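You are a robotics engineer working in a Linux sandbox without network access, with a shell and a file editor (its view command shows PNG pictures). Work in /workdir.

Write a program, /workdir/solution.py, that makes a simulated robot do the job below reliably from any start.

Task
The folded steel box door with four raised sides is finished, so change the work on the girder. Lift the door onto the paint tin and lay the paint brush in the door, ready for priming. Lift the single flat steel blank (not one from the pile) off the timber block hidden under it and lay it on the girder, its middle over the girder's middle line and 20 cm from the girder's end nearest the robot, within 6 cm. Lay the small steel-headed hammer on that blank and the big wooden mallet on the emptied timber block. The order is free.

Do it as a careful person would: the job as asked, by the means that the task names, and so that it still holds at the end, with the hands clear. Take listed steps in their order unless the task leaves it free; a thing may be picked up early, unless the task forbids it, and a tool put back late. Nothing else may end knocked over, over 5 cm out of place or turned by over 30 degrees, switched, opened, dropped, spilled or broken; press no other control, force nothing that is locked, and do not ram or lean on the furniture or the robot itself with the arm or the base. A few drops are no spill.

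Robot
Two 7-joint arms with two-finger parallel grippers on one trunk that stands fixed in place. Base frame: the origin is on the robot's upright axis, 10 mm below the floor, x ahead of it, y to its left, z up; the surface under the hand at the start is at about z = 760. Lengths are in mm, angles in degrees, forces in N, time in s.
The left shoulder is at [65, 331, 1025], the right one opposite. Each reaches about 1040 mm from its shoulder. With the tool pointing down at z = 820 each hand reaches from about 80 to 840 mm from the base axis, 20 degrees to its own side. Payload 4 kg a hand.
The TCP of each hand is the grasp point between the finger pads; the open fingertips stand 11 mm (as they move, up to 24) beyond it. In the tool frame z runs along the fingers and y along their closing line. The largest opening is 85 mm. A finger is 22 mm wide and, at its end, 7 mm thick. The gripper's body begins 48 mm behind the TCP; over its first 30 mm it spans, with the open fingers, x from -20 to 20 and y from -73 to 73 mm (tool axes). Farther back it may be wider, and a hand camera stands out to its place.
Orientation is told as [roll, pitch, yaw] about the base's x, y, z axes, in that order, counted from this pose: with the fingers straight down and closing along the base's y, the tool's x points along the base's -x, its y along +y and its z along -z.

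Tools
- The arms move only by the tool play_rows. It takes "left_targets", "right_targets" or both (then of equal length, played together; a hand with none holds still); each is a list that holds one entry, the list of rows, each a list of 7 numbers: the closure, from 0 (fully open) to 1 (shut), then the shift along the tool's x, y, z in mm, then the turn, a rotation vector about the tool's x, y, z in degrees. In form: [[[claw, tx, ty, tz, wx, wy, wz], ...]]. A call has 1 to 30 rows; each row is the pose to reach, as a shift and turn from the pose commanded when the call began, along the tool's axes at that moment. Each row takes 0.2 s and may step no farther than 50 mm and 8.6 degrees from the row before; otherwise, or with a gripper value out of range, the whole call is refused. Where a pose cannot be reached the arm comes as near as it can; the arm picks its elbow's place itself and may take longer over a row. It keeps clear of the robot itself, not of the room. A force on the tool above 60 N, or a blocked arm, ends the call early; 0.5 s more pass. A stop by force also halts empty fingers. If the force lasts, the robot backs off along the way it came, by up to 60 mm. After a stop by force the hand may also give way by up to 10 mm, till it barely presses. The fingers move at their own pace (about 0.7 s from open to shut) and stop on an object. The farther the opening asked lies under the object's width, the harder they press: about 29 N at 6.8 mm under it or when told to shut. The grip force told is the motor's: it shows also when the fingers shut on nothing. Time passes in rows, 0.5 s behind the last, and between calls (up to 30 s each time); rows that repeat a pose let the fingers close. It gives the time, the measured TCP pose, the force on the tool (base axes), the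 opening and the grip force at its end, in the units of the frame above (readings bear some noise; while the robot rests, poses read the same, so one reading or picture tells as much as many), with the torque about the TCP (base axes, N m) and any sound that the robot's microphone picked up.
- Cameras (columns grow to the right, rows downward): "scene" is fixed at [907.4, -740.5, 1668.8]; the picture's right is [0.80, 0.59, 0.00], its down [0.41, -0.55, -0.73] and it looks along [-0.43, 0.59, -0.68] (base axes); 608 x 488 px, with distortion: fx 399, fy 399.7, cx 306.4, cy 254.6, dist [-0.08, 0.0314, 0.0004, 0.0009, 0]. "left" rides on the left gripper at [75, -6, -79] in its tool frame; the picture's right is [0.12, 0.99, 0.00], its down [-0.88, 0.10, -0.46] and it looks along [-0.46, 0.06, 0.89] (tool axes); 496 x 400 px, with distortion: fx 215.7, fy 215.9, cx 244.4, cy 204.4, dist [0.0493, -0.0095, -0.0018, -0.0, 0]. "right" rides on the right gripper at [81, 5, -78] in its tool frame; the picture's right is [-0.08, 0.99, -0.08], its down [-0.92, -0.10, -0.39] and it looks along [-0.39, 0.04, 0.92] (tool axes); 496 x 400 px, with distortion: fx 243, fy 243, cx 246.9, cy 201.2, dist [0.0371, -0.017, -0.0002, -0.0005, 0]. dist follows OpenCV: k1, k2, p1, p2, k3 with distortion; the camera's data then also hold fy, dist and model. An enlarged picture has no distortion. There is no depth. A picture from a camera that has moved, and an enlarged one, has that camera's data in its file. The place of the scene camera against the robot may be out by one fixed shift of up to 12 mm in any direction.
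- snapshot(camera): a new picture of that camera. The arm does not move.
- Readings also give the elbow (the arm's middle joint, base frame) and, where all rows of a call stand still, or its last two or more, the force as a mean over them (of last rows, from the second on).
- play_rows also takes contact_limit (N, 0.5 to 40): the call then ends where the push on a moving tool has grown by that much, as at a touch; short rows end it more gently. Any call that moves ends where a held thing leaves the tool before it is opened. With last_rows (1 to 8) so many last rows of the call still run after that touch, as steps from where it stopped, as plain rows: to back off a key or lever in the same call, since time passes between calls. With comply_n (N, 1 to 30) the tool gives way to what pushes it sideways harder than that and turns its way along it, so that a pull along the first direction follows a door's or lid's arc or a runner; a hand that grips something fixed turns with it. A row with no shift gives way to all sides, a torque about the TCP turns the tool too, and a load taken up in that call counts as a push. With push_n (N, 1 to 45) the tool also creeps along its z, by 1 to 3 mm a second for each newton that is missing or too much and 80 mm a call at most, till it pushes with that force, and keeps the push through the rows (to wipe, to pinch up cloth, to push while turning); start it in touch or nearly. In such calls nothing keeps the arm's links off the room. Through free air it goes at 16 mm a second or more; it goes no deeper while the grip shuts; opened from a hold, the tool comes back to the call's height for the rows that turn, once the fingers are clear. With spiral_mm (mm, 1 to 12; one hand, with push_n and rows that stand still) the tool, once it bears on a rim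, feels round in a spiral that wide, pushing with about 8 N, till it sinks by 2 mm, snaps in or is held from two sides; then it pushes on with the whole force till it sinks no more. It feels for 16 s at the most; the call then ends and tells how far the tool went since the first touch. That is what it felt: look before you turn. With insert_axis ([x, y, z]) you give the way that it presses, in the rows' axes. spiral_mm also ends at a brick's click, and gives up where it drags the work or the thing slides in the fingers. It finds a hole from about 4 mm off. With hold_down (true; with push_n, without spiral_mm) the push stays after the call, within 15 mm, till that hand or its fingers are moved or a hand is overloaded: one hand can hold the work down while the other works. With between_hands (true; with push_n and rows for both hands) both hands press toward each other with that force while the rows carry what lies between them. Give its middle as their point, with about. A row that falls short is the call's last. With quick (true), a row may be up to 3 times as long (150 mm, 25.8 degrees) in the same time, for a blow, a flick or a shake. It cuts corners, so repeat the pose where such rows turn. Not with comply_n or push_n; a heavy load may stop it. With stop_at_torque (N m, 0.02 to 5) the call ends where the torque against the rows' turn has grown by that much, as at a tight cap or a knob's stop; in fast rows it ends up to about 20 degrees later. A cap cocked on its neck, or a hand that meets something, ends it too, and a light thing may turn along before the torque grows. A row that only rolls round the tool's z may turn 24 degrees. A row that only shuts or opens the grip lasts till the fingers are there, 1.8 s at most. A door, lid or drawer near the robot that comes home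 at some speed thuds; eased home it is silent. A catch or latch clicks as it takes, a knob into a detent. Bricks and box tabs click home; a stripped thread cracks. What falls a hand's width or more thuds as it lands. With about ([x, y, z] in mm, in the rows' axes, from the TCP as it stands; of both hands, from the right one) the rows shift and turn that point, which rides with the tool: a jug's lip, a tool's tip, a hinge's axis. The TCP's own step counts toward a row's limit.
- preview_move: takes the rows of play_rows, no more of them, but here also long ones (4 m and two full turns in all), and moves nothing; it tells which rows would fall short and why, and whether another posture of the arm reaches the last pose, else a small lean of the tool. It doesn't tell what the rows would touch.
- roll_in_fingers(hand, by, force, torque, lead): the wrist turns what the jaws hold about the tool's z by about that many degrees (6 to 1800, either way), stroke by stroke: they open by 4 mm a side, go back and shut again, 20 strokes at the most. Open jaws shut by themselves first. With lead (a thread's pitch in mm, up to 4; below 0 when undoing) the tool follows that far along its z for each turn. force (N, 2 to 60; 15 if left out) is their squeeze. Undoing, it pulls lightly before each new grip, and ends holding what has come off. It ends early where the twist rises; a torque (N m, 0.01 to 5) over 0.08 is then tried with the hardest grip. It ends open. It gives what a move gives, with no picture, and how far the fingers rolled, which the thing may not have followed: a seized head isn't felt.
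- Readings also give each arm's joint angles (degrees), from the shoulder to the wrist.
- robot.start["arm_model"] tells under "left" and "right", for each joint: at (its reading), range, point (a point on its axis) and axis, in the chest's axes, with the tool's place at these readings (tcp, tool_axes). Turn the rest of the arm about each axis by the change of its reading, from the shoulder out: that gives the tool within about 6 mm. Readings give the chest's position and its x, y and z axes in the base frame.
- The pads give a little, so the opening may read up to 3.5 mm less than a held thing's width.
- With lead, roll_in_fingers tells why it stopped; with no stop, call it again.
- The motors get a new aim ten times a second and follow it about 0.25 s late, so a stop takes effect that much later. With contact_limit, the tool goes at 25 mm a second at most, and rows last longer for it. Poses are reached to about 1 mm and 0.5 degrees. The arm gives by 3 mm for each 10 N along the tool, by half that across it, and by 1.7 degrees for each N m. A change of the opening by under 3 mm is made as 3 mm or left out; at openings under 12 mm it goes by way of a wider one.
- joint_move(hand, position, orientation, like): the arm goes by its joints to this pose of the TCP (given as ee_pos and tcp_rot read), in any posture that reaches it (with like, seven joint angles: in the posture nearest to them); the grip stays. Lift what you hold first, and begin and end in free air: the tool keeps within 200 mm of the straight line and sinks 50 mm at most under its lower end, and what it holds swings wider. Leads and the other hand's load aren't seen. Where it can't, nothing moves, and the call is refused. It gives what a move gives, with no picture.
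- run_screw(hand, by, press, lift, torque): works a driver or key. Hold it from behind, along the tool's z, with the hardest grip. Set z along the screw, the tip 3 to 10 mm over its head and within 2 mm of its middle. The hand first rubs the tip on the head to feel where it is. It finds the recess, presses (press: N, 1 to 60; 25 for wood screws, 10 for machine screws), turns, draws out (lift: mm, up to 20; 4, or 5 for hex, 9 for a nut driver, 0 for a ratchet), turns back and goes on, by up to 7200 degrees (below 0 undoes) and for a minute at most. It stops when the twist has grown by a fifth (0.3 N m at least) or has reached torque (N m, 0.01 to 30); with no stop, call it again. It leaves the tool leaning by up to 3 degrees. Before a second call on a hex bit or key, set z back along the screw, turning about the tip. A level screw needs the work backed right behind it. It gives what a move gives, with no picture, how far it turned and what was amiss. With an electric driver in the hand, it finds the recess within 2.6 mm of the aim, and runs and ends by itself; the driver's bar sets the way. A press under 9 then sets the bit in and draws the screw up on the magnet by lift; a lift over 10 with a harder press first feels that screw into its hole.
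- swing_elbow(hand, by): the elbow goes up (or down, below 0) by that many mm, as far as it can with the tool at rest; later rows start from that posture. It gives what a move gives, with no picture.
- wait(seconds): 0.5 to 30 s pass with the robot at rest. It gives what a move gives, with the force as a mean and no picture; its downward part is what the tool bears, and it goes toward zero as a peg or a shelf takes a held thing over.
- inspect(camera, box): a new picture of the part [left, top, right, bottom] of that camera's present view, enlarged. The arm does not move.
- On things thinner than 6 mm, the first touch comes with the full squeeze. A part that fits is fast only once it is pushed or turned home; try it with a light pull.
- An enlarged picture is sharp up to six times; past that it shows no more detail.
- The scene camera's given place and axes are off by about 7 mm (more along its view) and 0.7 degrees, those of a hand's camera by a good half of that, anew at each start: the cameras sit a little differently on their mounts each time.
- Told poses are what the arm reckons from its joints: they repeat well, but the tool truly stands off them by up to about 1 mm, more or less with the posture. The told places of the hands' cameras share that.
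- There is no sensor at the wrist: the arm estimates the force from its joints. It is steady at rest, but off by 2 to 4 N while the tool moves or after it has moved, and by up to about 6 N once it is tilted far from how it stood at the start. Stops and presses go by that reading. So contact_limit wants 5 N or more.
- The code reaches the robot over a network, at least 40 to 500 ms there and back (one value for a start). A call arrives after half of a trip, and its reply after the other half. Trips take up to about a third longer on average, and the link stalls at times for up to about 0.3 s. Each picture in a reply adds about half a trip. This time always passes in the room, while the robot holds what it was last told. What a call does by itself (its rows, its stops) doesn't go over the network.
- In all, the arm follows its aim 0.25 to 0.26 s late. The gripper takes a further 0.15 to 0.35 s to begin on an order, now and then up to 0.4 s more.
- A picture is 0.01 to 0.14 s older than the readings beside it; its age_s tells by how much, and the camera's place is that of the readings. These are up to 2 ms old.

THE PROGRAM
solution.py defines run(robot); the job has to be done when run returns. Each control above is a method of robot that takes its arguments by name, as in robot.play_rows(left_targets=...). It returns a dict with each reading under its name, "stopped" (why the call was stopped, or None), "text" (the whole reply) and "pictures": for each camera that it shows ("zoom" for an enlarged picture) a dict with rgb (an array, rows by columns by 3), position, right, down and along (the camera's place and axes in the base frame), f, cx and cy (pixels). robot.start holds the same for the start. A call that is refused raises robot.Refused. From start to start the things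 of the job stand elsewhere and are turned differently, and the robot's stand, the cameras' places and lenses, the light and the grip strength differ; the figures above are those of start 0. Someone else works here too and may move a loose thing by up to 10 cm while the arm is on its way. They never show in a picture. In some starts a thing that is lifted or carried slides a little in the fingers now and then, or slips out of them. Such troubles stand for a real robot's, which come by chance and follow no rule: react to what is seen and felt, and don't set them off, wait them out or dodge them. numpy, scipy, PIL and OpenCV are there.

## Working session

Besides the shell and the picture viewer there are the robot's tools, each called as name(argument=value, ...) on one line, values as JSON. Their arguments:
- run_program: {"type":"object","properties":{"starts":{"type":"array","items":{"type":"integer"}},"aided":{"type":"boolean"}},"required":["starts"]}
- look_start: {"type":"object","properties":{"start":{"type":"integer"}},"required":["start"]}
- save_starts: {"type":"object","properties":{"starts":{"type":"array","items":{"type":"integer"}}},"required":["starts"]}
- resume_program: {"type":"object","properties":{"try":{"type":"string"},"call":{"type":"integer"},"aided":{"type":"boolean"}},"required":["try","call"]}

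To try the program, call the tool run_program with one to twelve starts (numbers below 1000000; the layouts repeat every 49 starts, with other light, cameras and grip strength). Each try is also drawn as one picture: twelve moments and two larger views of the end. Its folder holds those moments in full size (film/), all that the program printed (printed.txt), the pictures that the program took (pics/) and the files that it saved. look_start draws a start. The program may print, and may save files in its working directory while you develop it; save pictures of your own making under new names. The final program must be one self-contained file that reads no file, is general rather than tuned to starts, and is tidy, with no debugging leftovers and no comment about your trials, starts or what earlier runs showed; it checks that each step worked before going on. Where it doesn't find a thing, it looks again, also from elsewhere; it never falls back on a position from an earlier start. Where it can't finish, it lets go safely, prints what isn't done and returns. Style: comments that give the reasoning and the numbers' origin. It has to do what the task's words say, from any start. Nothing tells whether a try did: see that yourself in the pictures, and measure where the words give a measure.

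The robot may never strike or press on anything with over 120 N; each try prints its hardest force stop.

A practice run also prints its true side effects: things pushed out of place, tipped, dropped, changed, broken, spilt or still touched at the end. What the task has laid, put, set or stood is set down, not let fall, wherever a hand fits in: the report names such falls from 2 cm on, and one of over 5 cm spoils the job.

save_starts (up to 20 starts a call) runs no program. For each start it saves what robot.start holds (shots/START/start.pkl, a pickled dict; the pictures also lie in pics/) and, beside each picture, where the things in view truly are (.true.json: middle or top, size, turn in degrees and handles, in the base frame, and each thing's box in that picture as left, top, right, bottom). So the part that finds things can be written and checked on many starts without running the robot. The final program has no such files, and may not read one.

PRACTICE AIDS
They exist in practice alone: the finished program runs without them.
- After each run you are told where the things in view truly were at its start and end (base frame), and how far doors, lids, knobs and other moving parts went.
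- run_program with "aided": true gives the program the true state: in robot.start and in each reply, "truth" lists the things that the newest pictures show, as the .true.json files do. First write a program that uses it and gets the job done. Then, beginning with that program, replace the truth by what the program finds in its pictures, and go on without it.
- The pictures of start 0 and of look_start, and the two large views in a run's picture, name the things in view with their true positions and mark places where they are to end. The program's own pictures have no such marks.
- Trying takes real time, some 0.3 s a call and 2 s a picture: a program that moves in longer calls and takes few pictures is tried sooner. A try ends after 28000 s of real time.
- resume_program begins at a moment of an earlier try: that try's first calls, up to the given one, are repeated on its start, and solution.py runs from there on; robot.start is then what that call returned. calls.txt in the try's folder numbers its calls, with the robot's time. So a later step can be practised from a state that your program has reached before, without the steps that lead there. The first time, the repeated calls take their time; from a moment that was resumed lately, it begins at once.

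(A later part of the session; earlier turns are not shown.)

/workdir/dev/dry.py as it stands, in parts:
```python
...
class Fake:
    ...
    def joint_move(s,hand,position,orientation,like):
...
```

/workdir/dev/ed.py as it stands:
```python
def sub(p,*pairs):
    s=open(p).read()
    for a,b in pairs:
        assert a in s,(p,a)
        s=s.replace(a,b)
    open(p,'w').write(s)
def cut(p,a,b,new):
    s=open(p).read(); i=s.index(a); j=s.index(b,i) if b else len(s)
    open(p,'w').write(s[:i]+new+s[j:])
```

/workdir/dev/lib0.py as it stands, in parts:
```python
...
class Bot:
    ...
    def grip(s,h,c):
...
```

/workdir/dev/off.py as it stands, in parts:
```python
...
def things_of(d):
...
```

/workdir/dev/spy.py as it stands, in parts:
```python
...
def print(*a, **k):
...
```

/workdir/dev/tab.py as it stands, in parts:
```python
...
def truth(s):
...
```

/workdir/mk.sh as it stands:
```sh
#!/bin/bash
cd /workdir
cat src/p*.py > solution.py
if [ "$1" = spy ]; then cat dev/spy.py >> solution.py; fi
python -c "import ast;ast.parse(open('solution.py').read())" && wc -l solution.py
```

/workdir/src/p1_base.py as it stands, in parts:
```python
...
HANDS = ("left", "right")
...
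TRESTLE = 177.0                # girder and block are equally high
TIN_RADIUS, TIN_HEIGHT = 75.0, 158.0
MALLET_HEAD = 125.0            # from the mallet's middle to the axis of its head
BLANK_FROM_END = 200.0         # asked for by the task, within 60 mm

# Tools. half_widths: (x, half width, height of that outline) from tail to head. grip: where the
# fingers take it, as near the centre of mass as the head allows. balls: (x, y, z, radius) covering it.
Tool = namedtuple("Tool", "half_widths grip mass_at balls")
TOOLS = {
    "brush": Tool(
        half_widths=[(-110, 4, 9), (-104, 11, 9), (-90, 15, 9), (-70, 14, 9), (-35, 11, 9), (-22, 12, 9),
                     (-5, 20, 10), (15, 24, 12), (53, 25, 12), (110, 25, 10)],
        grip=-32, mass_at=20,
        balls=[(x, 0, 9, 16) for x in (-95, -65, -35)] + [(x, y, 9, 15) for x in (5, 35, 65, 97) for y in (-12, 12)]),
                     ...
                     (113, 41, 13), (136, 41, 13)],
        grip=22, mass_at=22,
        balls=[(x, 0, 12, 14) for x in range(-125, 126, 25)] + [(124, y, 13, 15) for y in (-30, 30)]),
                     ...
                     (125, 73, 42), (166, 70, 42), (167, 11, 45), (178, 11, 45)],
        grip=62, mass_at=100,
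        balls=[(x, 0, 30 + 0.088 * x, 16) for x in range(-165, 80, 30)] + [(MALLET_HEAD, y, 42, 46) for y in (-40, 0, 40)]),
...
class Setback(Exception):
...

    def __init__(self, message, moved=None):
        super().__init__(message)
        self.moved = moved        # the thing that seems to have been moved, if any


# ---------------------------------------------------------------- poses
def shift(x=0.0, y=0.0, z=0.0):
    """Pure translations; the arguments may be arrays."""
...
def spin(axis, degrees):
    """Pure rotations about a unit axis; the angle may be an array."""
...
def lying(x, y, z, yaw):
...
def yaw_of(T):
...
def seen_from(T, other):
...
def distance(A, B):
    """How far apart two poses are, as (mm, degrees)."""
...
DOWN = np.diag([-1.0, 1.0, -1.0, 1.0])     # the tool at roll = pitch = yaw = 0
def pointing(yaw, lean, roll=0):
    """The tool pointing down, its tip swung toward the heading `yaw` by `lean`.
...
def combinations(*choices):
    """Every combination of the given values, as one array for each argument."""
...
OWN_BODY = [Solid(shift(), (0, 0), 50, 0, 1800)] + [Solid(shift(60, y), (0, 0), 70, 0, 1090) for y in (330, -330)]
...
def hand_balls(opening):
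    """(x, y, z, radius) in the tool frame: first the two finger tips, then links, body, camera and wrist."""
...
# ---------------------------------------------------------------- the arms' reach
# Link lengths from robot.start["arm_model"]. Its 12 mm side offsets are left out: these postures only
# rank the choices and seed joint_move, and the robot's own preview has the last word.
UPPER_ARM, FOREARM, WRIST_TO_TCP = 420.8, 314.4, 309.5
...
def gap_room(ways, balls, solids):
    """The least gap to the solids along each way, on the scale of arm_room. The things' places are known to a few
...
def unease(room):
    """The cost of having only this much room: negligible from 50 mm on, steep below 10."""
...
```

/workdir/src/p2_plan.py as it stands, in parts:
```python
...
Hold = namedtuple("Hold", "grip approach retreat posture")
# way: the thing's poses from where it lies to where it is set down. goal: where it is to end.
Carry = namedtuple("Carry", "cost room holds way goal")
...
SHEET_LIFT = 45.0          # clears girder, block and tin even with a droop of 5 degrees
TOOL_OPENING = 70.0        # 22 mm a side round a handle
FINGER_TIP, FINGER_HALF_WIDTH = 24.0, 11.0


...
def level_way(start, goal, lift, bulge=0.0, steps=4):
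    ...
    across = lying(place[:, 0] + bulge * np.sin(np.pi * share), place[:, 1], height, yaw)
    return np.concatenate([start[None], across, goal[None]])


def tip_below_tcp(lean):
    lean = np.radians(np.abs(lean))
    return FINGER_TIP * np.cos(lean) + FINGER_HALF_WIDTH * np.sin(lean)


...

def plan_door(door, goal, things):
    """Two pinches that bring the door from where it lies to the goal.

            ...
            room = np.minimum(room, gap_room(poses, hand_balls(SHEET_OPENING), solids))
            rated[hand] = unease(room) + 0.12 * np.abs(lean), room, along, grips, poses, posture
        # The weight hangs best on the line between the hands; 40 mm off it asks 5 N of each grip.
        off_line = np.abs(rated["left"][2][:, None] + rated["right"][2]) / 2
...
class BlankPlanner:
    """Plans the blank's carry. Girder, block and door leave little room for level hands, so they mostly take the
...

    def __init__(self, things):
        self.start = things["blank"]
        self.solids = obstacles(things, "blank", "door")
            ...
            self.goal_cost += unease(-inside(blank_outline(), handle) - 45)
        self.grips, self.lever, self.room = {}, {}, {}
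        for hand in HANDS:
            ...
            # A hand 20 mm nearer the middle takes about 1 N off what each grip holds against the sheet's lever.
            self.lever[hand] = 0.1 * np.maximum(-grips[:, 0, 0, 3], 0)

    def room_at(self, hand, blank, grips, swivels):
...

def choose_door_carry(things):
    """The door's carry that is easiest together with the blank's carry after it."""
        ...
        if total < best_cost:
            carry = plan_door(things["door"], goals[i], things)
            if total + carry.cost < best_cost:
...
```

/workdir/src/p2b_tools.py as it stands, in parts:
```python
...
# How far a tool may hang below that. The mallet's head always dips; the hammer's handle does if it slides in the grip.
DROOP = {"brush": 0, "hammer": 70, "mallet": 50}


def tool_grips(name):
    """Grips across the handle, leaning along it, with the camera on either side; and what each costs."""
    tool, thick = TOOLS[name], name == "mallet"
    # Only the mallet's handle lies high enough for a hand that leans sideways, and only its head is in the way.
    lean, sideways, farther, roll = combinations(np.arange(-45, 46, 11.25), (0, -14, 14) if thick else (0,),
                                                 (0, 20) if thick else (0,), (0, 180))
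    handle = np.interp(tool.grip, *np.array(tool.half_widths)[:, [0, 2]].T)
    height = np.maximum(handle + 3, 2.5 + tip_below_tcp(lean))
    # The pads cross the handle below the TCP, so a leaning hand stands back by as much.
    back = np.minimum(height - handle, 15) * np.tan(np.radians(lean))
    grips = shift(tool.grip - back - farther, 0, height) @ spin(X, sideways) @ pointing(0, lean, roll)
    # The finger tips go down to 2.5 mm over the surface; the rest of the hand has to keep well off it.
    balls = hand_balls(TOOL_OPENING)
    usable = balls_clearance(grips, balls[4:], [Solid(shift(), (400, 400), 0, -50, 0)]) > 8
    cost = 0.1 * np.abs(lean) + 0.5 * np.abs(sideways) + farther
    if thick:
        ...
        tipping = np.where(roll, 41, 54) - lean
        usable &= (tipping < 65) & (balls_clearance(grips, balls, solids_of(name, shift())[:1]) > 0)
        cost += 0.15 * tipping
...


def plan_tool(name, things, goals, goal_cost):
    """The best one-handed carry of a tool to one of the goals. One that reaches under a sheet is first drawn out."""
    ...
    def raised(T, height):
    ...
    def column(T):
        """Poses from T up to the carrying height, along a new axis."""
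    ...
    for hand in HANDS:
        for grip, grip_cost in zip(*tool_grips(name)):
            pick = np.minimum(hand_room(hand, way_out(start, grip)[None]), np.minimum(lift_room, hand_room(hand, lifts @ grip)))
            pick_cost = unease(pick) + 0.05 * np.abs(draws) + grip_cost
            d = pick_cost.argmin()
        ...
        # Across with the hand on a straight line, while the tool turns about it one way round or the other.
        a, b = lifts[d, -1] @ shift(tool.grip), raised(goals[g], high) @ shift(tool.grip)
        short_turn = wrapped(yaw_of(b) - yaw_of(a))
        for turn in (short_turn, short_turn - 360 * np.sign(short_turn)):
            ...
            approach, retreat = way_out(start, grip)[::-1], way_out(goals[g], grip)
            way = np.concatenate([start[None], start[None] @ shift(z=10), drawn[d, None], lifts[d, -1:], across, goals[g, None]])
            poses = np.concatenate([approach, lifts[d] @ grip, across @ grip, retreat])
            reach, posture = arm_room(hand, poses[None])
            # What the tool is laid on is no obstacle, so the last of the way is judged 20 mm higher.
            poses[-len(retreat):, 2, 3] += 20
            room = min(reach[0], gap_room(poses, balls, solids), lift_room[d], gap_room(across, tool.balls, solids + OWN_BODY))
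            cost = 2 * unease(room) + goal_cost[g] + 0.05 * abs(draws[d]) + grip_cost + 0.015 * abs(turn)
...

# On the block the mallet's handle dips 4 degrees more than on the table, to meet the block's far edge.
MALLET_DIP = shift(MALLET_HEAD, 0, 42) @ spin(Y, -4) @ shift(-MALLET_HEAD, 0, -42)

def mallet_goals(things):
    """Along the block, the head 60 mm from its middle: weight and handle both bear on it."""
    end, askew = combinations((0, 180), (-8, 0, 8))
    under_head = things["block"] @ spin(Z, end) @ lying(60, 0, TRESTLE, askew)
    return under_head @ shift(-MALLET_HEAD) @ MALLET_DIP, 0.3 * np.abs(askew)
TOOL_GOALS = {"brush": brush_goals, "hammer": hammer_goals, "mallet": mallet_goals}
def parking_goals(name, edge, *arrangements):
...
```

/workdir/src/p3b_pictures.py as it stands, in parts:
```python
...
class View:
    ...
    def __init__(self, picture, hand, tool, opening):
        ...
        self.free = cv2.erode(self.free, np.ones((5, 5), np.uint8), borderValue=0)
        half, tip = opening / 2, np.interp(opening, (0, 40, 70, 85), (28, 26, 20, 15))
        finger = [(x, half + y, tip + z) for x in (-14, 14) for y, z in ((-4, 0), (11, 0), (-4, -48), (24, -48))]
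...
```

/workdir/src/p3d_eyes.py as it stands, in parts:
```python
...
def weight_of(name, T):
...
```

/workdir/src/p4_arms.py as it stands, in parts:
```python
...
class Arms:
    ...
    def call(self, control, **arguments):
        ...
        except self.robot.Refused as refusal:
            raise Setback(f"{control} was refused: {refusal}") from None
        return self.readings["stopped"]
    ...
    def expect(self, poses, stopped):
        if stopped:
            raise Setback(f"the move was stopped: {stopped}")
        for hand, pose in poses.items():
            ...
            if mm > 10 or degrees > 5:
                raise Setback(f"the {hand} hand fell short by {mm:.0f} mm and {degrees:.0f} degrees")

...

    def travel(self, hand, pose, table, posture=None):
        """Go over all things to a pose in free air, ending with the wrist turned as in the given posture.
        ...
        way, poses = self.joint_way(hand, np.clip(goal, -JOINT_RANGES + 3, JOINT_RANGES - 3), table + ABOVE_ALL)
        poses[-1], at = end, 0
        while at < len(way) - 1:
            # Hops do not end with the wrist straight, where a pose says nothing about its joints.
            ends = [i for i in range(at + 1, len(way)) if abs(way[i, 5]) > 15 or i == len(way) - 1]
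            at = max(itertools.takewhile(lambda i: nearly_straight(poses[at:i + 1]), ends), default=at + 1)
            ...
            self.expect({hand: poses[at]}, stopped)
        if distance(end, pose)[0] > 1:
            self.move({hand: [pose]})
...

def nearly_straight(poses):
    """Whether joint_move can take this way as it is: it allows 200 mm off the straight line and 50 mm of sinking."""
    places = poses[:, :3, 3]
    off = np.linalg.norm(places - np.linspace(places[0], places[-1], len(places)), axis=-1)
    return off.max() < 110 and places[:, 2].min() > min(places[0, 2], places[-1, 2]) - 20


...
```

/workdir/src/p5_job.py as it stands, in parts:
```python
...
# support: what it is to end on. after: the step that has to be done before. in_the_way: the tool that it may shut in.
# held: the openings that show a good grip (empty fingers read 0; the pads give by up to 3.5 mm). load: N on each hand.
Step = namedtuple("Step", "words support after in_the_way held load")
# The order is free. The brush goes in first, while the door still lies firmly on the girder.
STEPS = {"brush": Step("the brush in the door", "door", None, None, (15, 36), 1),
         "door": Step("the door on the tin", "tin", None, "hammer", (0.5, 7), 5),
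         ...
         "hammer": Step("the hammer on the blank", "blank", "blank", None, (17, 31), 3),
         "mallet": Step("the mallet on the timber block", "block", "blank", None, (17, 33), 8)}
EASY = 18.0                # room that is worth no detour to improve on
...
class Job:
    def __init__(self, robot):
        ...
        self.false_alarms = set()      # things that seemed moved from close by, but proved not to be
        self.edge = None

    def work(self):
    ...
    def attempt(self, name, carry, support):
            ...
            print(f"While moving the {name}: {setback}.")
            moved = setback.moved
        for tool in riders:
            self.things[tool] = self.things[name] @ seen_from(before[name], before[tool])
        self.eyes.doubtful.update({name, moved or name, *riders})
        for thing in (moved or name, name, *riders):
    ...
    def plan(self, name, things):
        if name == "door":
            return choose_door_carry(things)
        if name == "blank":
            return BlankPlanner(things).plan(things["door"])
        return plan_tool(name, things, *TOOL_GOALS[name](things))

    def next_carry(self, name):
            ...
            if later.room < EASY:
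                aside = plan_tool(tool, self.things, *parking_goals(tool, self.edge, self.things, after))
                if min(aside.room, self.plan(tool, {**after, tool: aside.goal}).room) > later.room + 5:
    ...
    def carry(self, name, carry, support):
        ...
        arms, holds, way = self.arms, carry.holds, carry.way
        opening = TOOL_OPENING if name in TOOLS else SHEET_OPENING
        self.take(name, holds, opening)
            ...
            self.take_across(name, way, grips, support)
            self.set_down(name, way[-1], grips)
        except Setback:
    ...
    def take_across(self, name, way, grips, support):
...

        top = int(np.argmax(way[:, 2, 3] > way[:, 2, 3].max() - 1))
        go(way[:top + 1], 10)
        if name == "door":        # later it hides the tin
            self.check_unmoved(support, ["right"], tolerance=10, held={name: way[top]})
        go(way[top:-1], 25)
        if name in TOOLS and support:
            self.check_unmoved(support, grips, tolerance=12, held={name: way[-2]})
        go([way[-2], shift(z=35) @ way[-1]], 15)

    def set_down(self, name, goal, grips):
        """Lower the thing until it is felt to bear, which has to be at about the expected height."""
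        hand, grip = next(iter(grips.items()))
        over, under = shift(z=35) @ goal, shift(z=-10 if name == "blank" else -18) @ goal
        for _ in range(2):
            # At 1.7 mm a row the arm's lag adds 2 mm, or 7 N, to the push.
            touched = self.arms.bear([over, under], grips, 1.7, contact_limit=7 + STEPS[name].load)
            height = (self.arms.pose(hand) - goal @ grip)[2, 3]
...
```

resume_program(try="013_start42", call=101)

```text
start 42: the program ran to its end; ended at 306 s after 16 calls; force stops 0; side effects: none; picture: runs/014_start42/film.png
truly, at the start (base frame, mm): folded box door middle [604.0, -61.0, 925.0], turned -90.0 degrees; paint tin middle [630.0, -399.0, 827.0], turned 115.0 degrees; paint brush middle [276.0, -155.0, 756.0], turned -87.0 degrees; sheet metal blank middle [506.0, 319.0, 925.0], turned -90.0 degrees; steel girder middle [1239.0, -60.0, 836.0], turned -90.0 degrees; ball-pein hammer middle [293.0, -506.0, 759.0], turned -9.0 degrees; wooden mallet middle [275.0, 228.0, 779.0], turned -90.0 degrees; timber block middle [506.0, 319.0, 836.0], turned -90.0 degrees; right side flange of the seventh blank middle [505.0, 157.0, 925.0], turned to 0.0 degrees (shut 0.0, open 90.0); right side hem of the seventh blank middle [505.0, 128.0, 925.0], turned to 0.0 degrees (shut 0.0, open 90.0); left side hem of the folded box door middle [605.0, 76.0, 966.0], turned to 172.0 degrees (shut 0.0, open 90.0); lock end hem of the folded box door middle [436.0, -61.0, 966.0], turned to 172.0 degrees (shut 0.0, open 90.0); left side flange of the folded box door middle [605.0, 77.0, 948.0], turned to 90.0 degrees (shut 0.0, open 90.0); lock end flange of the folded box door middle [435.0, -61.0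, 948.0], turned to 90.0 degrees (shut 0.0, open 90.0); right side hem of the folded box door middle [604.0, -199.0, 966.0], turned to 172.0 degrees (shut 0.0, open 90.0); lock end flange of the seventh blank middle [314.0, 319.0, 925.0], turned to 0.0 degrees (shut 0.0, open 90.0)
truly, at the end (base frame, mm): folded box door middle [630.0, -417.0, 906.0], turned -106.0 degrees; paint brush middle [632.0, -418.0, 915.0], turned -61.0 degrees; sheet metal blank middle [506.0, 319.0, 925.0], turned -90.0 degrees; steel girder middle [1239.0, -60.0, 836.0], turned -90.0 degrees; ball-pein hammer middle [293.0, -506.0, 759.0], turned -9.0 degrees; wooden mallet middle [275.0, 228.0, 779.0], turned -90.0 degrees; left side hem of the seventh blank middle [506.0, 509.0, 925.0], turned to -0.0 degrees (shut 0.0, open 90.0); left side flange of the seventh blank middle [506.0, 480.0, 925.0], turned to -0.0 degrees (shut 0.0, open 90.0); hinge end flange of the seventh blank middle [697.0, 318.0, 925.0], turned to -0.0 degrees (shut 0.0, open 90.0); hinge end hem of the seventh blank middle [726.0, 318.0, 925.0], turned to -0.0 degrees (shut 0.0, open 90.0); left side hem of the folded box door middle [667.0, -284.0, 947.0], turned to 172.0 degrees (shut 0.0, open 90.0); left side flange of the folded box door middle [667.0, -283.0, 929.0], turned to 90.0 degrees (shut 0.0, open 90.0); lock end hem of the fifth blank middle [780.0, 603.0, 753.0], turned to 0.0 degrees (shut 0.0, open 90.0); lock end flange of the fifth blank middle [808.0, 612.0, 753.0], turned to 0.0 degrees (shut 0.0, open 90.0); lock end flange of the seventh blank middle [314.0, 319.0, 925.0], turned to 0.0 degrees (shut 0.0, open 90.0); left side hem of the first blank middle [804.0, 607.0, 748.0], turned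 to 0.0 degrees (shut 0.0, open 90.0)
truly, parts that move: right side flange of the seventh blank turns from 0 (shut) to 90 (open) degrees: 0 at the start, 0 to 0 on the way, 0 at the end; right side hem of the seventh blank turns from 0 (shut) to 90 (open) degrees: 0 at the start, 0 to 0 on the way, 0 at the end; left side hem of the folded box door turns from 0 (shut) to 90 (open) degrees: 172 at the start, 172 to 172 on the way, 172 at the end; lock end hem of the folded box door turns from 0 (shut) to 90 (open) degrees: 172 at the start, 172 to 172 on the way, 172 at the end; left side flange of the folded box door turns from 0 (shut) to 90 (open) degrees: 90 at the start, 90 to 90 on the way, 90 at the end; lock end flange of the folded box door turns from 0 (shut) to 90 (open) degrees: 90 at the start, 90 to 90 on the way, 90 at the end; right side hem of the folded box door turns from 0 (shut) to 90 (open) degrees: 172 at the start, 172 to 172.1 on the way, 172.1 at the end; lock end flange of the seventh blank turns from 0 (shut) to 90 (open) degrees: 0 at the start, 0 to 0 on the way, 0 at the end
```

```bash
cd /workdir; cut -c1-260 runs/014_start42/dbg.txt | grep -v "^[a-z]"
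```

```text
   REFUSED joint_move was refused: it found no way there; nothing moved {'hand': 'right', 'position': [545.9, 65.8, 1304.3], 'orientation': [-102.4, 36.6, 145.1], 'like': [21.0, 15.1, 1.6, 109.8, 50.4, -60.8, -93.0]} from [1.8, 9.9, 10.6, 94.0, 23.6, 16.3, -26
   REFUSED joint_move was refused: it found no way there; nothing moved {'hand': 'right', 'position': [597.4, 26.3, 1298.7], 'orientation': [-99.4, 42.6, 136.9], 'like': [19.1, 14.6, 2.5, 108.2, 47.7, -53.1, -86.4]} from [1.8, 9.9, 10.6, 94.0, 23.6, 16.3, -26.
0.8 ok [ 17.2  14.1   3.4 106.6  45.  -45.4 -79.8] [15.6, 14.0, 1.2, 106.5, 44.6, -44.4, -79.2] 289.8 t: 289.8
0.7 ok [ 15.2  13.5   4.3 105.1  42.4 -37.7 -73.2] [14.9, 13.6, 4.0, 105.2, 42.1, -38.0, -72.7] 290.9 t: 290.9
0.6 ok [ 13.3  13.    5.2 103.5  39.7 -30.  -66.6] [14.4, 13.0, 6.6, 103.5, 40.2, -30.0, -67.6] 292.1 t: 292.1
0.5 ok [ 11.4  12.5   6.1 101.9  37.  -22.2 -59.9] [11.3, 12.6, 6.1, 101.9, 37.2, -22.4, -60.1] 293.2 t: 293.2
0.4 ok [  9.5  12.    7.  100.3  34.3 -14.5 -53.3] [11.6, 11.9, 9.7, 100.7, 35.1, -15.5, -54.5] 294.3 t: 294.3
0.3 ok [  7.6  11.5   7.9  98.7  31.6  -6.8 -46.7] [7.5, 11.5, 7.9, 98.8, 33.0, -7.1, -47.8] 295.6 t: 295.6
0.2 ok [  5.6  10.9   8.8  97.2  29.    0.9 -40.1] [6.8, 10.9, 10.1, 97.4, 33.5, 0.5, -44.8] 296.9 t: 296.9
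0.1 ok [  3.7  10.4   9.7  95.6  26.3   8.6 -33.5] [6.3, 10.3, 12.9, 95.9, 22.9, 8.0, -30.5] 298.1 t: 298.1
   REFUSED joint_move was refused: it found no way there; nothing moved {'hand': 'right', 'position': [545.9, 65.8, 1304.3], 'orientation': [-102.4, 36.6, 145.1], 'like': [21.0, 15.1, 1.6, 109.8, 50.4, -60.8, -93.0]} from [6.3, 10.3, 12.9, 95.9, 22.9, 8.0, -30
   REFUSED joint_move was refused: it found no way there; nothing moved {'hand': 'right', 'position': [597.4, 26.3, 1298.7], 'orientation': [-99.4, 42.6, 136.9], 'like': [19.1, 14.6, 2.5, 108.2, 47.7, -53.1, -86.4]} from [6.3, 10.3, 12.9, 95.9, 22.9, 8.0, -30.
0.8 ok [ 17.2  14.1   3.4 106.6  45.  -45.4 -79.8] [15.5, 14.1, 1.2, 106.6, 44.7, -44.8, -79.1] 301.6 t: 301.6
0.7 ok [ 15.2  13.5   4.3 105.1  42.4 -37.7 -73.2] [14.7, 13.6, 3.8, 105.0, 42.4, -37.9, -73.3] 302.7 t: 302.7
0.6 ok [ 13.3  13.    5.2 103.5  39.7 -30.  -66.6] [14.3, 13.1, 6.6, 103.6, 40.1, -30.5, -67.2] 303.8 t: 303.8
0.5 ok [ 11.4  12.5   6.1 101.9  37.  -22.2 -59.9] [11.6, 12.5, 6.3, 101.8, 37.7, -22.1, -60.8] 305.7 t: 305.7
```

```bash
cd /workdir; export OMP_NUM_THREADS=1; python dev/res.py runs/012_start42 32 "now = np.array(arms.readings['right_joint angles']); goal = np.array([21.0, 15.1, 1.6, 109.8, 50.4, -60.8, -93.0])
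for s in (.8, .9, 1, .5, 1, .3, 1, .2, 1, 0, 1.1, 1.2, 0):
    q = now + s * (goal - now); T = arms.chain('right', q[None])[0][0]
    o = Rotation.from_matrix((T @ DOWN)[:3, :3]).as_euler('xyz', degrees=True)
    try:
        arms.call('joint_move', hand='right', position=T[:3, 3].tolist(), orientation=o.tolist(), like=q.tolist())
        dbg(s, 'ok', q, arms.readings['right_joint angles'], arms.readings['t'], T[:3,3])
    except Setback: dbg(s, 'no')"
```

```text
1685 solution.py
```

resume_program(try="013_start42", call=101)

```text
start 42: the program ran to its end; ended at 305 s after 13 calls; force stops 0; side effects: none; picture: runs/015_start42/film.png
truly, at the start (base frame, mm): folded box door middle [604.0, -61.0, 925.0], turned -90.0 degrees; paint tin middle [630.0, -399.0, 827.0], turned 115.0 degrees; paint brush middle [276.0, -155.0, 756.0], turned -87.0 degrees; sheet metal blank middle [506.0, 319.0, 925.0], turned -90.0 degrees; steel girder middle [1239.0, -60.0, 836.0], turned -90.0 degrees; ball-pein hammer middle [293.0, -506.0, 759.0], turned -9.0 degrees; wooden mallet middle [275.0, 228.0, 779.0], turned -90.0 degrees; timber block middle [506.0, 319.0, 836.0], turned -90.0 degrees; right side flange of the seventh blank middle [505.0, 157.0, 925.0], turned to 0.0 degrees (shut 0.0, open 90.0); right side hem of the seventh blank middle [505.0, 128.0, 925.0], turned to 0.0 degrees (shut 0.0, open 90.0); left side hem of the folded box door middle [605.0, 76.0, 966.0], turned to 172.0 degrees (shut 0.0, open 90.0); lock end hem of the folded box door middle [436.0, -61.0, 966.0], turned to 172.0 degrees (shut 0.0, open 90.0); left side flange of the folded box door middle [605.0, 77.0, 948.0], turned to 90.0 degrees (shut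 0.0, open 90.0); lock end flange of the folded box door middle [435.0, -61.0, 948.0], turned to 90.0 degrees (shut 0.0, open 90.0); right side hem of the folded box door middle [604.0, -199.0, 966.0], turned to 172.0 degrees (shut 0.0, open 90.0); lock end flange of the seventh blank middle [314.0, 319.0, 925.0], turned to 0.0 degrees (shut 0.0, open 90.0)
truly, at the end (base frame, mm): folded box door middle [630.0, -417.0, 906.0], turned -106.0 degrees; paint tin middle [630.0, -399.0, 827.0], turned 115.0 degrees; paint brush middle [632.0, -418.0, 915.0], turned -61.0 degrees; sheet metal blank middle [506.0, 319.0, 925.0], turned -90.0 degrees; steel girder middle [1239.0, -60.0, 836.0], turned -90.0 degrees; wooden mallet middle [275.0, 228.0, 779.0], turned -90.0 degrees; timber block middle [506.0, 319.0, 836.0], turned -90.0 degrees; left side hem of the seventh blank middle [506.0, 509.0, 925.0], turned to -0.0 degrees (shut 0.0, open 90.0); left side flange of the seventh blank middle [506.0, 480.0, 925.0], turned to -0.0 degrees (shut 0.0, open 90.0); hinge end hem of the folded box door middle [792.0, -462.0, 947.0], turned to 172.0 degrees (shut 0.0, open 90.0); hinge end flange of the seventh blank middle [697.0, 318.0, 925.0], turned to -0.0 degrees (shut 0.0, open 90.0); hinge end flange of the folded box door middle [792.0, -463.0, 929.0], turned to 90.0 degrees (shut 0.0, open 90.0); right side hem of the folded box door middle [592.0, -549.0, 947.0], turned to 172.1 degrees (shut 0.0, open 90.0); hinge end hem of the seventh blank middle [726.0, 318.0, 925.0], turned to -0.0 degrees (shut 0.0, open 90.0); left side hem of the folded box door middle [667.0, -284.0, 947.0], turned to 172.0 degrees (shut 0.0, open 90.0); right side flange of the folded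 box door middle [592.0, -550.0, 929.0], turned to 89.9 degrees (shut 0.0, open 90.0)
truly, parts that move: right side flange of the seventh blank turns from 0 (shut) to 90 (open) degrees: 0 at the start, 0 to 0 on the way, 0 at the end; right side hem of the seventh blank turns from 0 (shut) to 90 (open) degrees: 0 at the start, 0 to 0 on the way, 0 at the end; left side hem of the folded box door turns from 0 (shut) to 90 (open) degrees: 172 at the start, 172 to 172 on the way, 172 at the end; lock end hem of the folded box door turns from 0 (shut) to 90 (open) degrees: 172 at the start, 172 to 172 on the way, 172 at the end; left side flange of the folded box door turns from 0 (shut) to 90 (open) degrees: 90 at the start, 90 to 90 on the way, 90 at the end; lock end flange of the folded box door turns from 0 (shut) to 90 (open) degrees: 90 at the start, 90 to 90 on the way, 90 at the end; right side hem of the folded box door turns from 0 (shut) to 90 (open) degrees: 172 at the start, 172 to 172.1 on the way, 172.1 at the end; lock end flange of the seventh blank turns from 0 (shut) to 90 (open) degrees: 0 at the start, 0 to 0 on the way, 0 at the end
```

```bash
cd /workdir; cut -c1-160 runs/015_start42/dbg.txt | grep -v "^[a-z]" | grep -v REFUS
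```

```text
0.8 ok [ 17.2  14.1   3.4 106.6  45.  -45.4 -79.8] [15.0, 14.1, 0.8, 106.5, 45.0, -44.7, -79.2] 289.7 [ 642.2  -20.5 1292.9]
0.9 ok [ 19.1  14.6   2.5 108.2  47.7 -53.1 -86.4] [17.2, 14.5, 0.0, 108.1, 47.5, -52.2, -85.8] 290.8 [ 597.4   26.3 1298.7]
1 ok [ 21.   15.1   1.6 109.8  50.4 -60.8 -93. ] [21.3, 15.0, 1.8, 109.8, 50.3, -60.5, -92.9] 292.0 [ 545.9   65.8 1304.3]
0.5 ok [ 11.4  12.5   6.1 101.9  37.  -22.2 -59.9] [9.9, 12.5, 4.2, 101.8, 36.9, -22.0, -59.6] 294.7 [ 727.3 -188.6 1271.3]
1 ok [ 21.   15.1   1.6 109.8  50.4 -60.8 -93. ] [20.8, 15.0, 1.3, 109.8, 50.4, -60.4, -92.9] 297.4 [ 545.9   65.8 1304.3]
0.3 ok [  7.6  11.5   7.9  98.7  31.6  -6.8 -46.7] [6.3, 11.5, 6.7, 98.8, 31.8, -7.1, -46.7] 300.8 [ 739.  -305.3 1252. ]
1 no
0.2 ok [  5.6  10.9   8.8  97.2  29.    0.9 -40.1] [4.4, 10.9, 7.5, 97.2, 32.9, 0.6, -43.9] 302.0 [ 732.1 -359.9 1241.1]
1 no
0 ok [  1.8   9.9  10.6  94.   23.6  16.3 -26.9] [0.1, 9.9, 8.7, 94.0, 24.6, 16.4, -27.6] 303.7 [ 696.8 -454.4 1217.5]
1.1 no
1.2 no
0 ok [  1.8   9.9  10.6  94.   23.6  16.3 -26.9] [0.2, 9.9, 8.7, 94.0, 24.7, 16.4, -27.7] 304.6 [ 696.8 -454.4 1217.5]
```

```bash
cd /workdir; export OMP_NUM_THREADS=1; cat dev/t5.py dev/off.py; python - <<'E'
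import sys; sys.path.insert(0,'dev')
from ed import *
sub('src/p1_base.py',
("""# fingers take it, as near the centre of mass as the head allows. balls: (x, y, z, radius) covering it.
Tool = namedtuple("Tool", "half_widths grip mass_at balls")""",
"""# fingers take it, as near the centre of mass as the head allows. opening: the fingers' gap on the way there, 17 mm
# a side or more. balls: (x, y, z, radius) covering it.
Tool = namedtuple("Tool", "half_widths grip opening mass_at balls")"""),
("grip=-32, mass_at=20","grip=32, opening=85, mass_at=20"),
("grip=22, mass_at=22","grip=22, opening=70, mass_at=22"),
("grip=62, mass_at=100","grip=62, opening=70, mass_at=100"),
("MALLET_HEAD = 125.0            # from the mallet's middle to the axis of its head\n","MALLET_HEAD = 125.0            # from the mallet's middle to the axis of its head\nMALLET_RADIUS = 42.0           # of that head\n"),
("""# Link lengths from robot.start["arm_model"]. Its 12 mm side offsets are left out: these postures only
# rank the choices and seed joint_move, and the robot's own preview has the last word.""",
"""# Link lengths from robot.start["arm_model"]. Its 12 mm side offsets are left out, since these postures only
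# rank the choices and guide joint_move."""),
)
sub('src/p2_plan.py',
("TOOL_OPENING = 70.0        # 22 mm a side round a handle\nFINGER_TIP, FINGER_HALF_WIDTH = 24.0, 11.0\n","LANDING = 35.0             # from this height on, a thing is lowered by feel\nFINGER_HALF_WIDTH = 11.0\n"),
("# way: the thing's poses from where it lies to where it is set down. goal: where it is to end.","# way: the thing's poses from where it lies to where it is set down; the last leg goes by feel. goal: where it is to end."),
("    return np.concatenate([start[None], across, goal[None]])\n","    return np.array([start, *across, shift(z=LANDING) @ goal, goal])\n"),
("""def tip_below_tcp(lean):
    lean = np.radians(np.abs(lean))
    return FINGER_TIP * np.cos(lean) + FINGER_HALF_WIDTH * np.sin(lean)
""",'''def finger_tip(opening):
    """How far the tips stand beyond the TCP; they swing forward as the fingers close."""
    return np.interp(opening, (0, 40, 70, 85), (24, 22, 16, 11))


def tip_below_tcp(lean, opening=0):
    lean = np.radians(np.abs(lean))
    return finger_tip(opening) * np.cos(lean) + FINGER_HALF_WIDTH * np.sin(lean)


def shunned(hand, grips, failed):
    """An extra cost for grips turned like those of the failed holds, so that a new try differs from the last."""
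    turns = [holds[hand].grip[:3, :3] for holds in failed if hand in holds]
    return 25 * sum(np.linalg.norm(grips[..., :3, :3] - turn, axis=(-2, -1)) < 0.1 for turn in turns)
'''),
("def plan_door(door, goal, things):","def plan_door(door, goal, things, failed):"),
("            rated[hand] = unease(room) + 0.12 * np.abs(lean), room, along, grips, poses, posture\n",
 "            cost = unease(room) + 0.12 * np.abs(lean) + shunned(hand, grips, failed)\n            rated[hand] = cost, room, along, grips, poses, posture\n"),
("    def __init__(self, things):\n        self.start","    def __init__(self, things, failed=()):\n        self.start"),
("            self.lever[hand] = 0.1 * np.maximum(-grips[:, 0, 0, 3], 0)\n","            self.grip_cost[hand] = 0.1 * np.maximum(-grips[:, 0, 0, 3], 0) + shunned(hand, grips[:, 0], failed)\n"),
("self.lever","self.grip_cost"),
("def choose_door_carry(things):","def choose_door_carry(things, failed):"),
('plan_door(things["door"], goals[i], things)','plan_door(things["door"], goals[i], things, failed)'),
)
sub('src/p2b_tools.py',
("""    handle = np.interp(tool.grip, *np.array(tool.half_widths)[:, [0, 2]].T)
    height = np.maximum(handle + 3, 2.5 + tip_below_tcp(lean))
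""","""    along, *section = np.transpose(tool.half_widths)
    half_width, handle = (np.interp(tool.grip, along, values) for values in section)
    height = np.maximum(handle + 3, 2.5 + tip_below_tcp(lean, 2 * half_width))
"""),
("hand_balls(TOOL_OPENING)","hand_balls(tool.opening)"),
("(tipping < 65)","(tipping < 55)"),
("def plan_tool(name, things, goals, goal_cost):",'''def landing(name, goal):
    """The last poses before the goal, as they would be if the tool did not tip in the fingers.

    Lowered straight down, the tipped mallet would jam on its head. So the hand goes the way that lets the head roll."""
    if name != "mallet":
        return shift(z=[LANDING]) @ goal
    lever, tipping = MALLET_HEAD - TOOLS[name].grip, np.radians([55, 40, 25, 10])
    ahead = MALLET_RADIUS * tipping + lever * (1 - np.cos(tipping))
    return shift(*goal[:2, :1] * ahead, lever * np.sin(tipping)) @ goal


def plan_tool(name, things, goals, goal_cost, failed):'''),
("""        for grip, grip_cost in zip(*tool_grips(name)):
""","""        for grip, grip_cost in zip(*tool_grips(name)):
            grip_cost += shunned(hand, grip, failed)
"""),
("""        a, b = lifts[d, -1] @ shift(tool.grip), raised(goals[g], high) @ shift(tool.grip)
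""","""        down = landing(name, goals[g])
        a, b = lifts[d, -1] @ shift(tool.grip), raised(down[0], high) @ shift(tool.grip)
"""),
("""            way = np.concatenate([start[None], start[None] @ shift(z=10), drawn[d, None], lifts[d, -1:], across, goals[g, None]])
            poses = np.concatenate([approach, lifts[d] @ grip, across @ grip, retreat])
""","""            way = np.array([start, start @ shift(z=10), drawn[d], lifts[d, -1], *across, *down, goals[g]])
            in_air = np.concatenate([across, column(down[0])[::-1]])
            poses = np.concatenate([approach, lifts[d] @ grip, in_air @ grip, retreat])
"""),
("gap_room(across, tool.balls, solids + OWN_BODY))","gap_room(in_air, tool.balls, solids + OWN_BODY))"),
("""# On the block the mallet's handle dips 4 degrees more than on the table, to meet the block's far edge.
MALLET_DIP = shift(MALLET_HEAD, 0, 42) @ spin(Y, -4) @ shift(-MALLET_HEAD, 0, -42)""",
"""# On the block the mallet's handle dips 4.5 degrees more than on the table, to meet the block's far edge.
MALLET_DIP = shift(MALLET_HEAD, 0, MALLET_RADIUS) @ spin(Y, -4.5) @ shift(-MALLET_HEAD, 0, -MALLET_RADIUS)"""),
('''the head 60 mm from its middle: weight and handle both bear on it."""''','''the head 50 mm from its middle: weight and handle bear on it, and the head has room to roll."""'''),
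("lying(60, 0, TRESTLE, askew)","lying(50, 0, TRESTLE, askew)"),
)
sub('src/p3b_pictures.py',("np.interp(opening, (0, 40, 70, 85), (28, 26, 20, 15))","finger_tip(opening) + 4"))
cut('src/p4_arms.py',"        poses[-1], at = end, 0\n","        if distance(end, pose)[0] > 1:",'''        poses[-1], at = end, 0
        while at < len(way) - 1:
            at += self.hop(hand, way[at:], poses[at:])
''')
sub('src/p4_arms.py',("    def travel(self, hand, pose, table, posture=None):",'''    def hop(self, hand, way, poses):
        """One joint_move along the first part of a way; gives how many of its steps that took the arm."""
        # Hops do not end with the wrist straight, where a pose says nothing about its joints.
        ends = [i for i in range(1, len(way)) if abs(way[i, 5]) > 15 or i == len(way) - 1]
        ends = list(itertools.takewhile(lambda i: one_hop(way[:i + 1], poses[:i + 1]), ends)) or [1]
        while True:
            pose = poses[ends[-1]]
            orientation = Rotation.from_matrix((pose @ DOWN)[:3, :3]).as_euler("xyz", degrees=True)
            try:
                stopped = self.call("joint_move", hand=hand, position=pose[:3, 3].tolist(),
                                    orientation=orientation.tolist(), like=way[ends[-1]].tolist())
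            except Setback:
                ends = ends[:len(ends) // 2]
                if not ends:
                    raise
            else:
                self.expect({hand: pose}, stopped)
                return ends[-1]

    def travel(self, hand, pose, table, posture=None):'''),
('''def nearly_straight(poses):
    """Whether joint_move can take this way as it is: it allows 200 mm off the straight line and 50 mm of sinking."""
''','''def one_hop(way, poses):
    """Whether joint_move will take this way as it is. It allows 200 mm off the straight line and 50 mm of sinking, and
    while no joint turns by a right angle, it cannot mistake the posture for that with the wrist bent the other way."""
'''),
("    return off.max() < 110 and places[:, 2].min() > min(places[0, 2], places[-1, 2]) - 20\n",
 "    sinking = min(places[0, 2], places[-1, 2]) - places[:, 2].min()\n    return off.max() < 110 and sinking < 20 and np.abs(way[-1] - way[0]).max() < 80\n"))
sub('src/p5_job.py',
("(15, 36), 1)","(40, 57), 1)"),("(17, 33), 8)","(17, 33), 3)"),
("load: N on each hand.","load: N that each hand\n# still bears when the thing is about to land."),
("opening = TOOL_OPENING if name in TOOLS","opening = TOOLS[name].opening if name in TOOLS"),
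("self.set_down(name, way[-1], grips)","self.set_down(name, *way[-2:], grips)"),
("""        top = int(np.argmax(way[:, 2, 3] > way[:, 2, 3].max() - 1))
        go(way[:top + 1], 10)
        if name == "door":        # later it hides the tin
            self.check_unmoved(support, ["right"], tolerance=10, held={name: way[top]})
        go(way[top:-1], 25)
        if name in TOOLS and support:
            self.check_unmoved(support, grips, tolerance=12, held={name: way[-2]})
        go([way[-2], shift(z=35) @ way[-1]], 15)
""","""        first, last = np.flatnonzero(way[:, 2, 3] > way[:, 2, 3].max() - 1)[[0, -1]]
        go(way[:first + 1], 10)
        if name == "door":        # later it hides the tin
            self.check_unmoved(support, ["right"], tolerance=10, held={name: way[first]})
        go(way[first:last + 1], 25)
        if name in TOOLS and support:
            self.check_unmoved(support, grips, tolerance=12, held={name: way[last]})
        go(way[last:-1], 10)
"""),
("def set_down(self, name, goal, grips):","def set_down(self, name, over, goal, grips):"),
("""        over, under = shift(z=35) @ goal, shift(z=-10 if name == "blank" else -18) @ goal
""","""        under = shift(z=-10 if name == "blank" else -18) @ goal
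"""),
("self.arms.bear([over, under], grips, 1.7","self.arms.bear([over, goal, under], grips, 1.7"),
("            return choose_door_carry(things)\n","            return choose_door_carry(things, self.failed[name])\n"),
('BlankPlanner(things).plan','BlankPlanner(things, self.failed[name]).plan'),
("*TOOL_GOALS[name](things))","*TOOL_GOALS[name](things), self.failed[name])"),
("*parking_goals(tool, self.edge, self.things, after))","*parking_goals(tool, self.edge, self.things, after), self.failed[tool])"),
("        self.edge = None\n","        self.failed = {name: [] for name in STEPS}      # holds with which an arm touched something or fell short\n        self.edge = None\n"),
("            moved = setback.moved\n","            moved = setback.moved\n            if setback.hindered:\n                self.failed[name].append(carry.holds)\n"),
)
sub('src/p1_base.py',("def __init__(self, message, moved=None):","def __init__(self, message, moved=None, hindered=False):"),
("        self.moved = moved        # the thing that seems to have been moved, if any\n","        self.moved = moved            # the thing that seems to have been moved, if any\n        self.hindered = hindered      # whether an arm could not go the way it was to\n"))
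sub('src/p4_arms.py',('was refused: {refusal}")','was refused: {refusal}", hindered=True)'),('was stopped: {stopped}")','was stopped: {stopped}", hindered=True)'),('{degrees:.0f} degrees")','{degrees:.0f} degrees", hindered=True)'))
E
./mk.sh spy
```

```text
import sys; sys.path.insert(0,'dev')
from off import *
import pickle,os
for s in [int(a) for a in sys.argv[1:]] or range(49):
    th=things_of(truth(s)); t=time.time()
    dg,bg,info=pickle.load(open(f'v/plan{s}.pkl','rb'))
    c=plan_tool('brush',th,*brush_goals(th)); o=f'{s} now r%.0f'%c.room
    th['door']=dg
    for n in ('brush','hammer','mallet'):
        c=plan_tool(n,th,*TOOL_GOALS[n](th)); (h,hold),=c.holds.items()
        o+=' | %s %s r%.0f l%.0f d%.0f'%(n[0],h[0],c.room,np.degrees(np.arcsin(hold.grip[0,2])),seen_from(c.way[0],c.way[2])[0,3])
        th[n]=c.goal; th['blank']=bg
    print(o,flush=True)
import sys,time; sys.path.insert(0,'dev')
import glob
for f in sorted(glob.glob('src/p[12]*.py')): exec(open(f).read())
from tab import truth
np.set_printoptions(precision=0,suppress=True,linewidth=200)
def things_of(d):
    z=d['steel girder']['foot_top_z'][0]; th={}
    for k,n,dz,dy in(('door','folded box door',177,90),('blank','sheet metal blank',177,90),('block','timber block',0,90),('girder','steel girder',0,90),('tin','paint tin',0,0),('brush','paint brush',0,0),('hammer','ball-pein hammer',0,0),('mallet','wooden mallet',0,0)):
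        th[k]=lying(*d[n]['centre'][:2],z+dz,d[n]['yaw']+dy)
    th['girder']=th['door']@shift(-170,0,-177)
    return th
def gd(T): return np.r_[T[:2,3],np.degrees(np.arctan2(T[1,2],T[0,2]))]
if __name__=='__main__':
  for s in [int(a) for a in sys.argv[1:]] or range(49):
    th=things_of(truth(s)); t=time.time()
    c=choose_door_carry(th); t1=time.time()-t
    th['door']=c.goal; b=BlankPlanner(th).plan(c.goal)
    g=seen_from(th['girder'],b.goal)
    print(s,'%.0fs door c%.0f r%.0f yaw%.0f off%.0f short%.0f'%(t1,c.cost,c.room,yaw_of(c.goal)-yaw_of(th['girder']),np.linalg.norm((c.goal-th['tin'])[:2,3]),distance(c.goal,c.way[-1])[0]),*[np.r_[h.grip[0,3],np.degrees(np.arcsin(h.grip[0,2]))] for h in c.holds.values()],
      '| blank c%.0f r%.0f'%(b.cost,b.room),np.r_[g[:2,3],yaw_of(g)],*[gd(h.grip) for h in b.holds.values()],flush=True)
1734 solution.py
```

```bash
cd /workdir; export OMP_NUM_THREADS=1; cat > dev/t8.py <<'E'
"""whole job planned offline on true layouts"""
import sys; sys.path.insert(0,'dev')
import off,glob,time,types
from tab import truth
for f in sorted(glob.glob('src/p*.py')): exec(compile(open(f).read(),f,'exec'))
def job_for(th):
    start={h+'_grip_width':85 for h in HANDS}
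    job=Job(types.SimpleNamespace(start=start)); job.things.update(th); job.eyes.table=th['girder'][2,3]
    job.edge=min(seen_from(th['girder'],weight_of(n,th[n]))[0,3] for n in TOOLS)
    return job
def plan_all(job):
    o='';low=99
    for step in STEPS:
        for _ in range(3):
            try: n,c,sup=job.next_carry(step)
            except Setback as e: o+=f' | {step} HOPELESS'; low=-99; break
            o+=' | %s%s %s %.0f'%('' if sup else 'PARK ',n[:2],''.join(h[0] for h in c.holds) if n in TOOLS else '',c.room); low=min(low,c.room)
            if n in TOOLS and abs(seen_from(c.way[0],c.way[2])[0,3])>1: o+=' d%.0f'%seen_from(c.way[0],c.way[2])[0,3]
            if n=='door': job.things['brush']=c.goal@seen_from(job.things['door'],job.things['brush']); o+=' s%.0f'%distance(c.goal,c.way[-1])[0]
            job.things[n]=lying(*c.goal[:2,3],(c.goal@shift(MALLET_HEAD))[2,3],yaw_of(c.goal))
            if sup: break
    return low,o
if __name__=='__main__':
    for s in [int(a) for a in sys.argv[1:]] or range(49):
        t=time.time(); low,o=plan_all(job_for(off.things_of(truth(s)))); print(s,'%.0fs'%(time.time()-t),o,flush=True)
E
(python dev/t8.py $(seq 0 24) > v/t8a.txt 2>&1 &  python dev/t8.py $(seq 25 48) > v/t8b.txt 2>&1; wait); cat v/t8a.txt v/t8b.txt
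```

```text
0 15s  | br l 49 | do  51 s0 | bl  26 | ha l 59 | ma l 64
1 27s  | br l 56 | do  35 s100 | bl  52 | ha l 51 d40 | ma l 75
2 13s  | br r 49 | do  56 s0 | bl  23 | ha r 39 d-40 | ma l 53
3 14s  | br l 49 | do  52 s0 | bl  22 | ha r 23 | ma l 67
4 21s  | br r 52 | do  40 s25 | bl  37 | ha r 59 | ma l 54
5 19s  | br r 49 d40 | do  24 s0 | bl  38 | ha r 44 d40 | ma l 58
6 12s  | br l 49 | do  44 s0 | bl  23 | ha l 59 | ma l 52
7 29s  | br r 52 | do  37 s75 | bl  32 | ha l 54 | ma l 72
8 16s  | br r 56 | do  53 s0 | bl  19 | ha r 59 d-40 | ma l 72
9 43s  | br l 52 | PARK ha r 71 | do  35 s50 | bl  38 | ha l 59 | ma l 33
10 17s  | br l -19 | do  52 s0 | bl  37 | ha l 59 d-40 | ma l 60
11 15s  | br l 52 | do  54 s0 | bl  17 | ha r 41 | ma l 64
12 29s  | br r 56 | do  29 s100 | bl  37 | ha r 27 d40 | ma l 75
13 17s  | br r 52 | do  52 s0 | bl  34 | ha r 59 | ma l 40 d80
14 17s  | br r 38 | do  29 s0 | bl  39 | ha l 28 d80 | ma l 64
15 24s  | br l 33 | PARK ha r 47 | do  52 s0 | bl  29 | ha r 41 | ma l 67
16 22s  | br l 43 | PARK ha r 92 | do  45 s0 | bl  11 | ha l 57 | ma l 54
17 13s  | br l 52 | do  70 s0 | bl  17 | ha l 57 | ma l 62
18 18s  | br r 55 | do  48 s0 | bl  24 | ha r 59 | ma l 72
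19 13s  | br l 49 | do  48 s0 | bl  8 | ha r 48 d-80 | ma l 64
20 19s  | br r 52 | do  50 s0 | bl  9 | ha r 23 | ma l 70
21 35s  | br l 56 | PARK ha r 81 | do  28 s25 | bl  40 | ha l 56 | ma l 50
22 36s  | br r 56 d-40 | PARK ha r 87 | do  38 s25 | bl  26 | ha l 59 | ma l 55
23 18s  | br l 52 | do  33 s0 | bl  20 | ha l 59 | ma l 19 d80
24 17s  | br l 49 | do  42 s0 | bl  16 | ha l 59 | ma l 20 d180
25 21s  | br r 55 | do  23 s25 | bl  30 | ha l 50 | ma l 49
26 19s  | br l 55 | do  30 s0 | bl  31 | ha r 59 d-130 | ma l 63
27 16s  | br l 52 | do  51 s0 | bl  41 | ha l 59 | ma l 38
28 29s  | br r 52 | do  26 s100 | bl  42 | ha r 33 d-40 | ma l 75
29 21s  | br l 49 | PARK ha r 84 | do  53 s0 | bl  15 | ha l 59 | ma l 44 d40
30 20s  | br l 49 | PARK ha r 81 | do  53 s0 | bl  17 | ha l 56 | ma l 62
31 24s  | br l 55 | PARK ha r 85 | do  54 s0 | bl  31 | ha l 59 | ma l 54
32 13s  | br l 49 | do  53 s0 | bl  21 | ha r 54 d-40 | ma l 44
33 21s  | br l 55 | do  24 s25 | bl  38 | ha r 59 | ma l 31 d80
34 20s  | br l 52 | do  22 s25 | bl  39 | ha l 59 | ma l 44 d40
35 25s  | br l 49 | PARK ha r 84 | do  51 s0 | bl  12 | ha l 57 | ma l 68
36 17s  | br l 52 | do  57 s0 | bl  40 | ha l 36 d-40 | ma l 69
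37 17s  | br l 55 d-40 | do  56 s0 | bl  9 | ha r 20 d-40 | ma l 55
38 20s  | br l 52 | do  41 s0 | bl  13 | ha l 59 | ma l 67
39 16s  | br l 55 | do  39 s0 | bl  39 | ha l 58 | ma l 75
40 15s  | br l 49 | do  40 s0 | bl  36 | ha r 42 | ma l 42 d130
41 16s  | br l 49 | do  36 s0 | bl  32 | ha l 56 | ma l 69
42 12s  | br l 52 | do  43 s0 | bl  4 | ha r 50 d-40 | ma l 36
43 27s  | br l 52 | PARK ha r 62 | do  53 s0 | bl  1 | ha l 59 | ma l 74
44 16s  | br l 49 | do  45 s0 | bl  16 | ha l 46 d40 | ma l 53
45 23s  | br r 49 | do  30 s50 | bl  27 | ha r 53 | ma l 58
46 26s  | br l 52 d-40 | PARK ha r 66 | do  52 s0 | bl  19 | ha l 57 | ma l 56
47 17s  | br l 56 | do  52 s0 | bl  40 | ha l 59 | ma l 43 d40
48 25s  | br r 55 d-40 | do  37 s50 | bl  41 | ha r 43 | ma l 66
```

```bash
cd /workdir; export OMP_NUM_THREADS=1; python - <<'E'
import sys; sys.path.insert(0,'dev')
from ed import *
cut('src/p2b_tools.py',"def tool_grips(name):","    # The finger tips go down",'''def tool_grips(name):
    """Grips across the tool, leaning along it, with the camera on either side; and what each costs."""
    tool, thick = TOOLS[name], name == "mallet"
    # Only the mallet's handle lies high enough for a hand that leans sideways.
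    place, lean, sideways, roll = combinations((tool.grip, *SPARE_GRIPS[name]), np.arange(-45, 46, 11.25),
                                               (0, -14, 14) if thick else (0,), (0, 180))
    along, *section = np.transpose(tool.half_widths)
    half_width, handle = (np.interp(place, along, values) for values in section)
    height = np.maximum(handle + 3, 2.5 + tip_below_tcp(lean, 2 * half_width))
    # The pads cross the handle below the TCP, so a leaning hand stands back by as much.
    back = np.minimum(height - handle, 15) * np.tan(np.radians(lean))
    grips = shift(place - back, 0, height) @ spin(X, sideways) @ pointing(0, lean, roll)
''')
sub('src/p2b_tools.py',("0.5 * np.abs(sideways) + farther","0.5 * np.abs(sideways) + 20 * (place != tool.grip)"),
('''DROOP = {"brush": 0, "hammer": 70, "mallet": 50}
''','''DROOP = {"brush": 0, "hammer": 70, "mallet": 50}
# Where else a tool can be held, if no hand fits at its best place: the brush's neck, or farther from the mallet's head.
SPARE_GRIPS = {"brush": (-38,), "hammer": (), "mallet": (42,)}
'''))
sub('src/p5_job.py',("(40, 57), 1)","(15, 57), 1)"))
E
python dev/t8.py 10 14 15 5; ./mk.sh spy
```

```text
10 16s  | br r 28 d-40 | do  52 s0 | bl  37 | ha l 59 d-40 | ma l 60
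14 16s  | br r 38 | do  29 s0 | bl  39 | ha l 28 d80 | ma l 64
15 23s  | br l 33 | PARK ha r 47 | do  52 s0 | bl  29 | ha r 41 | ma l 67
5 19s  | br r 49 d40 | do  24 s0 | bl  38 | ha r 44 d40 | ma l 58
1736 solution.py
```

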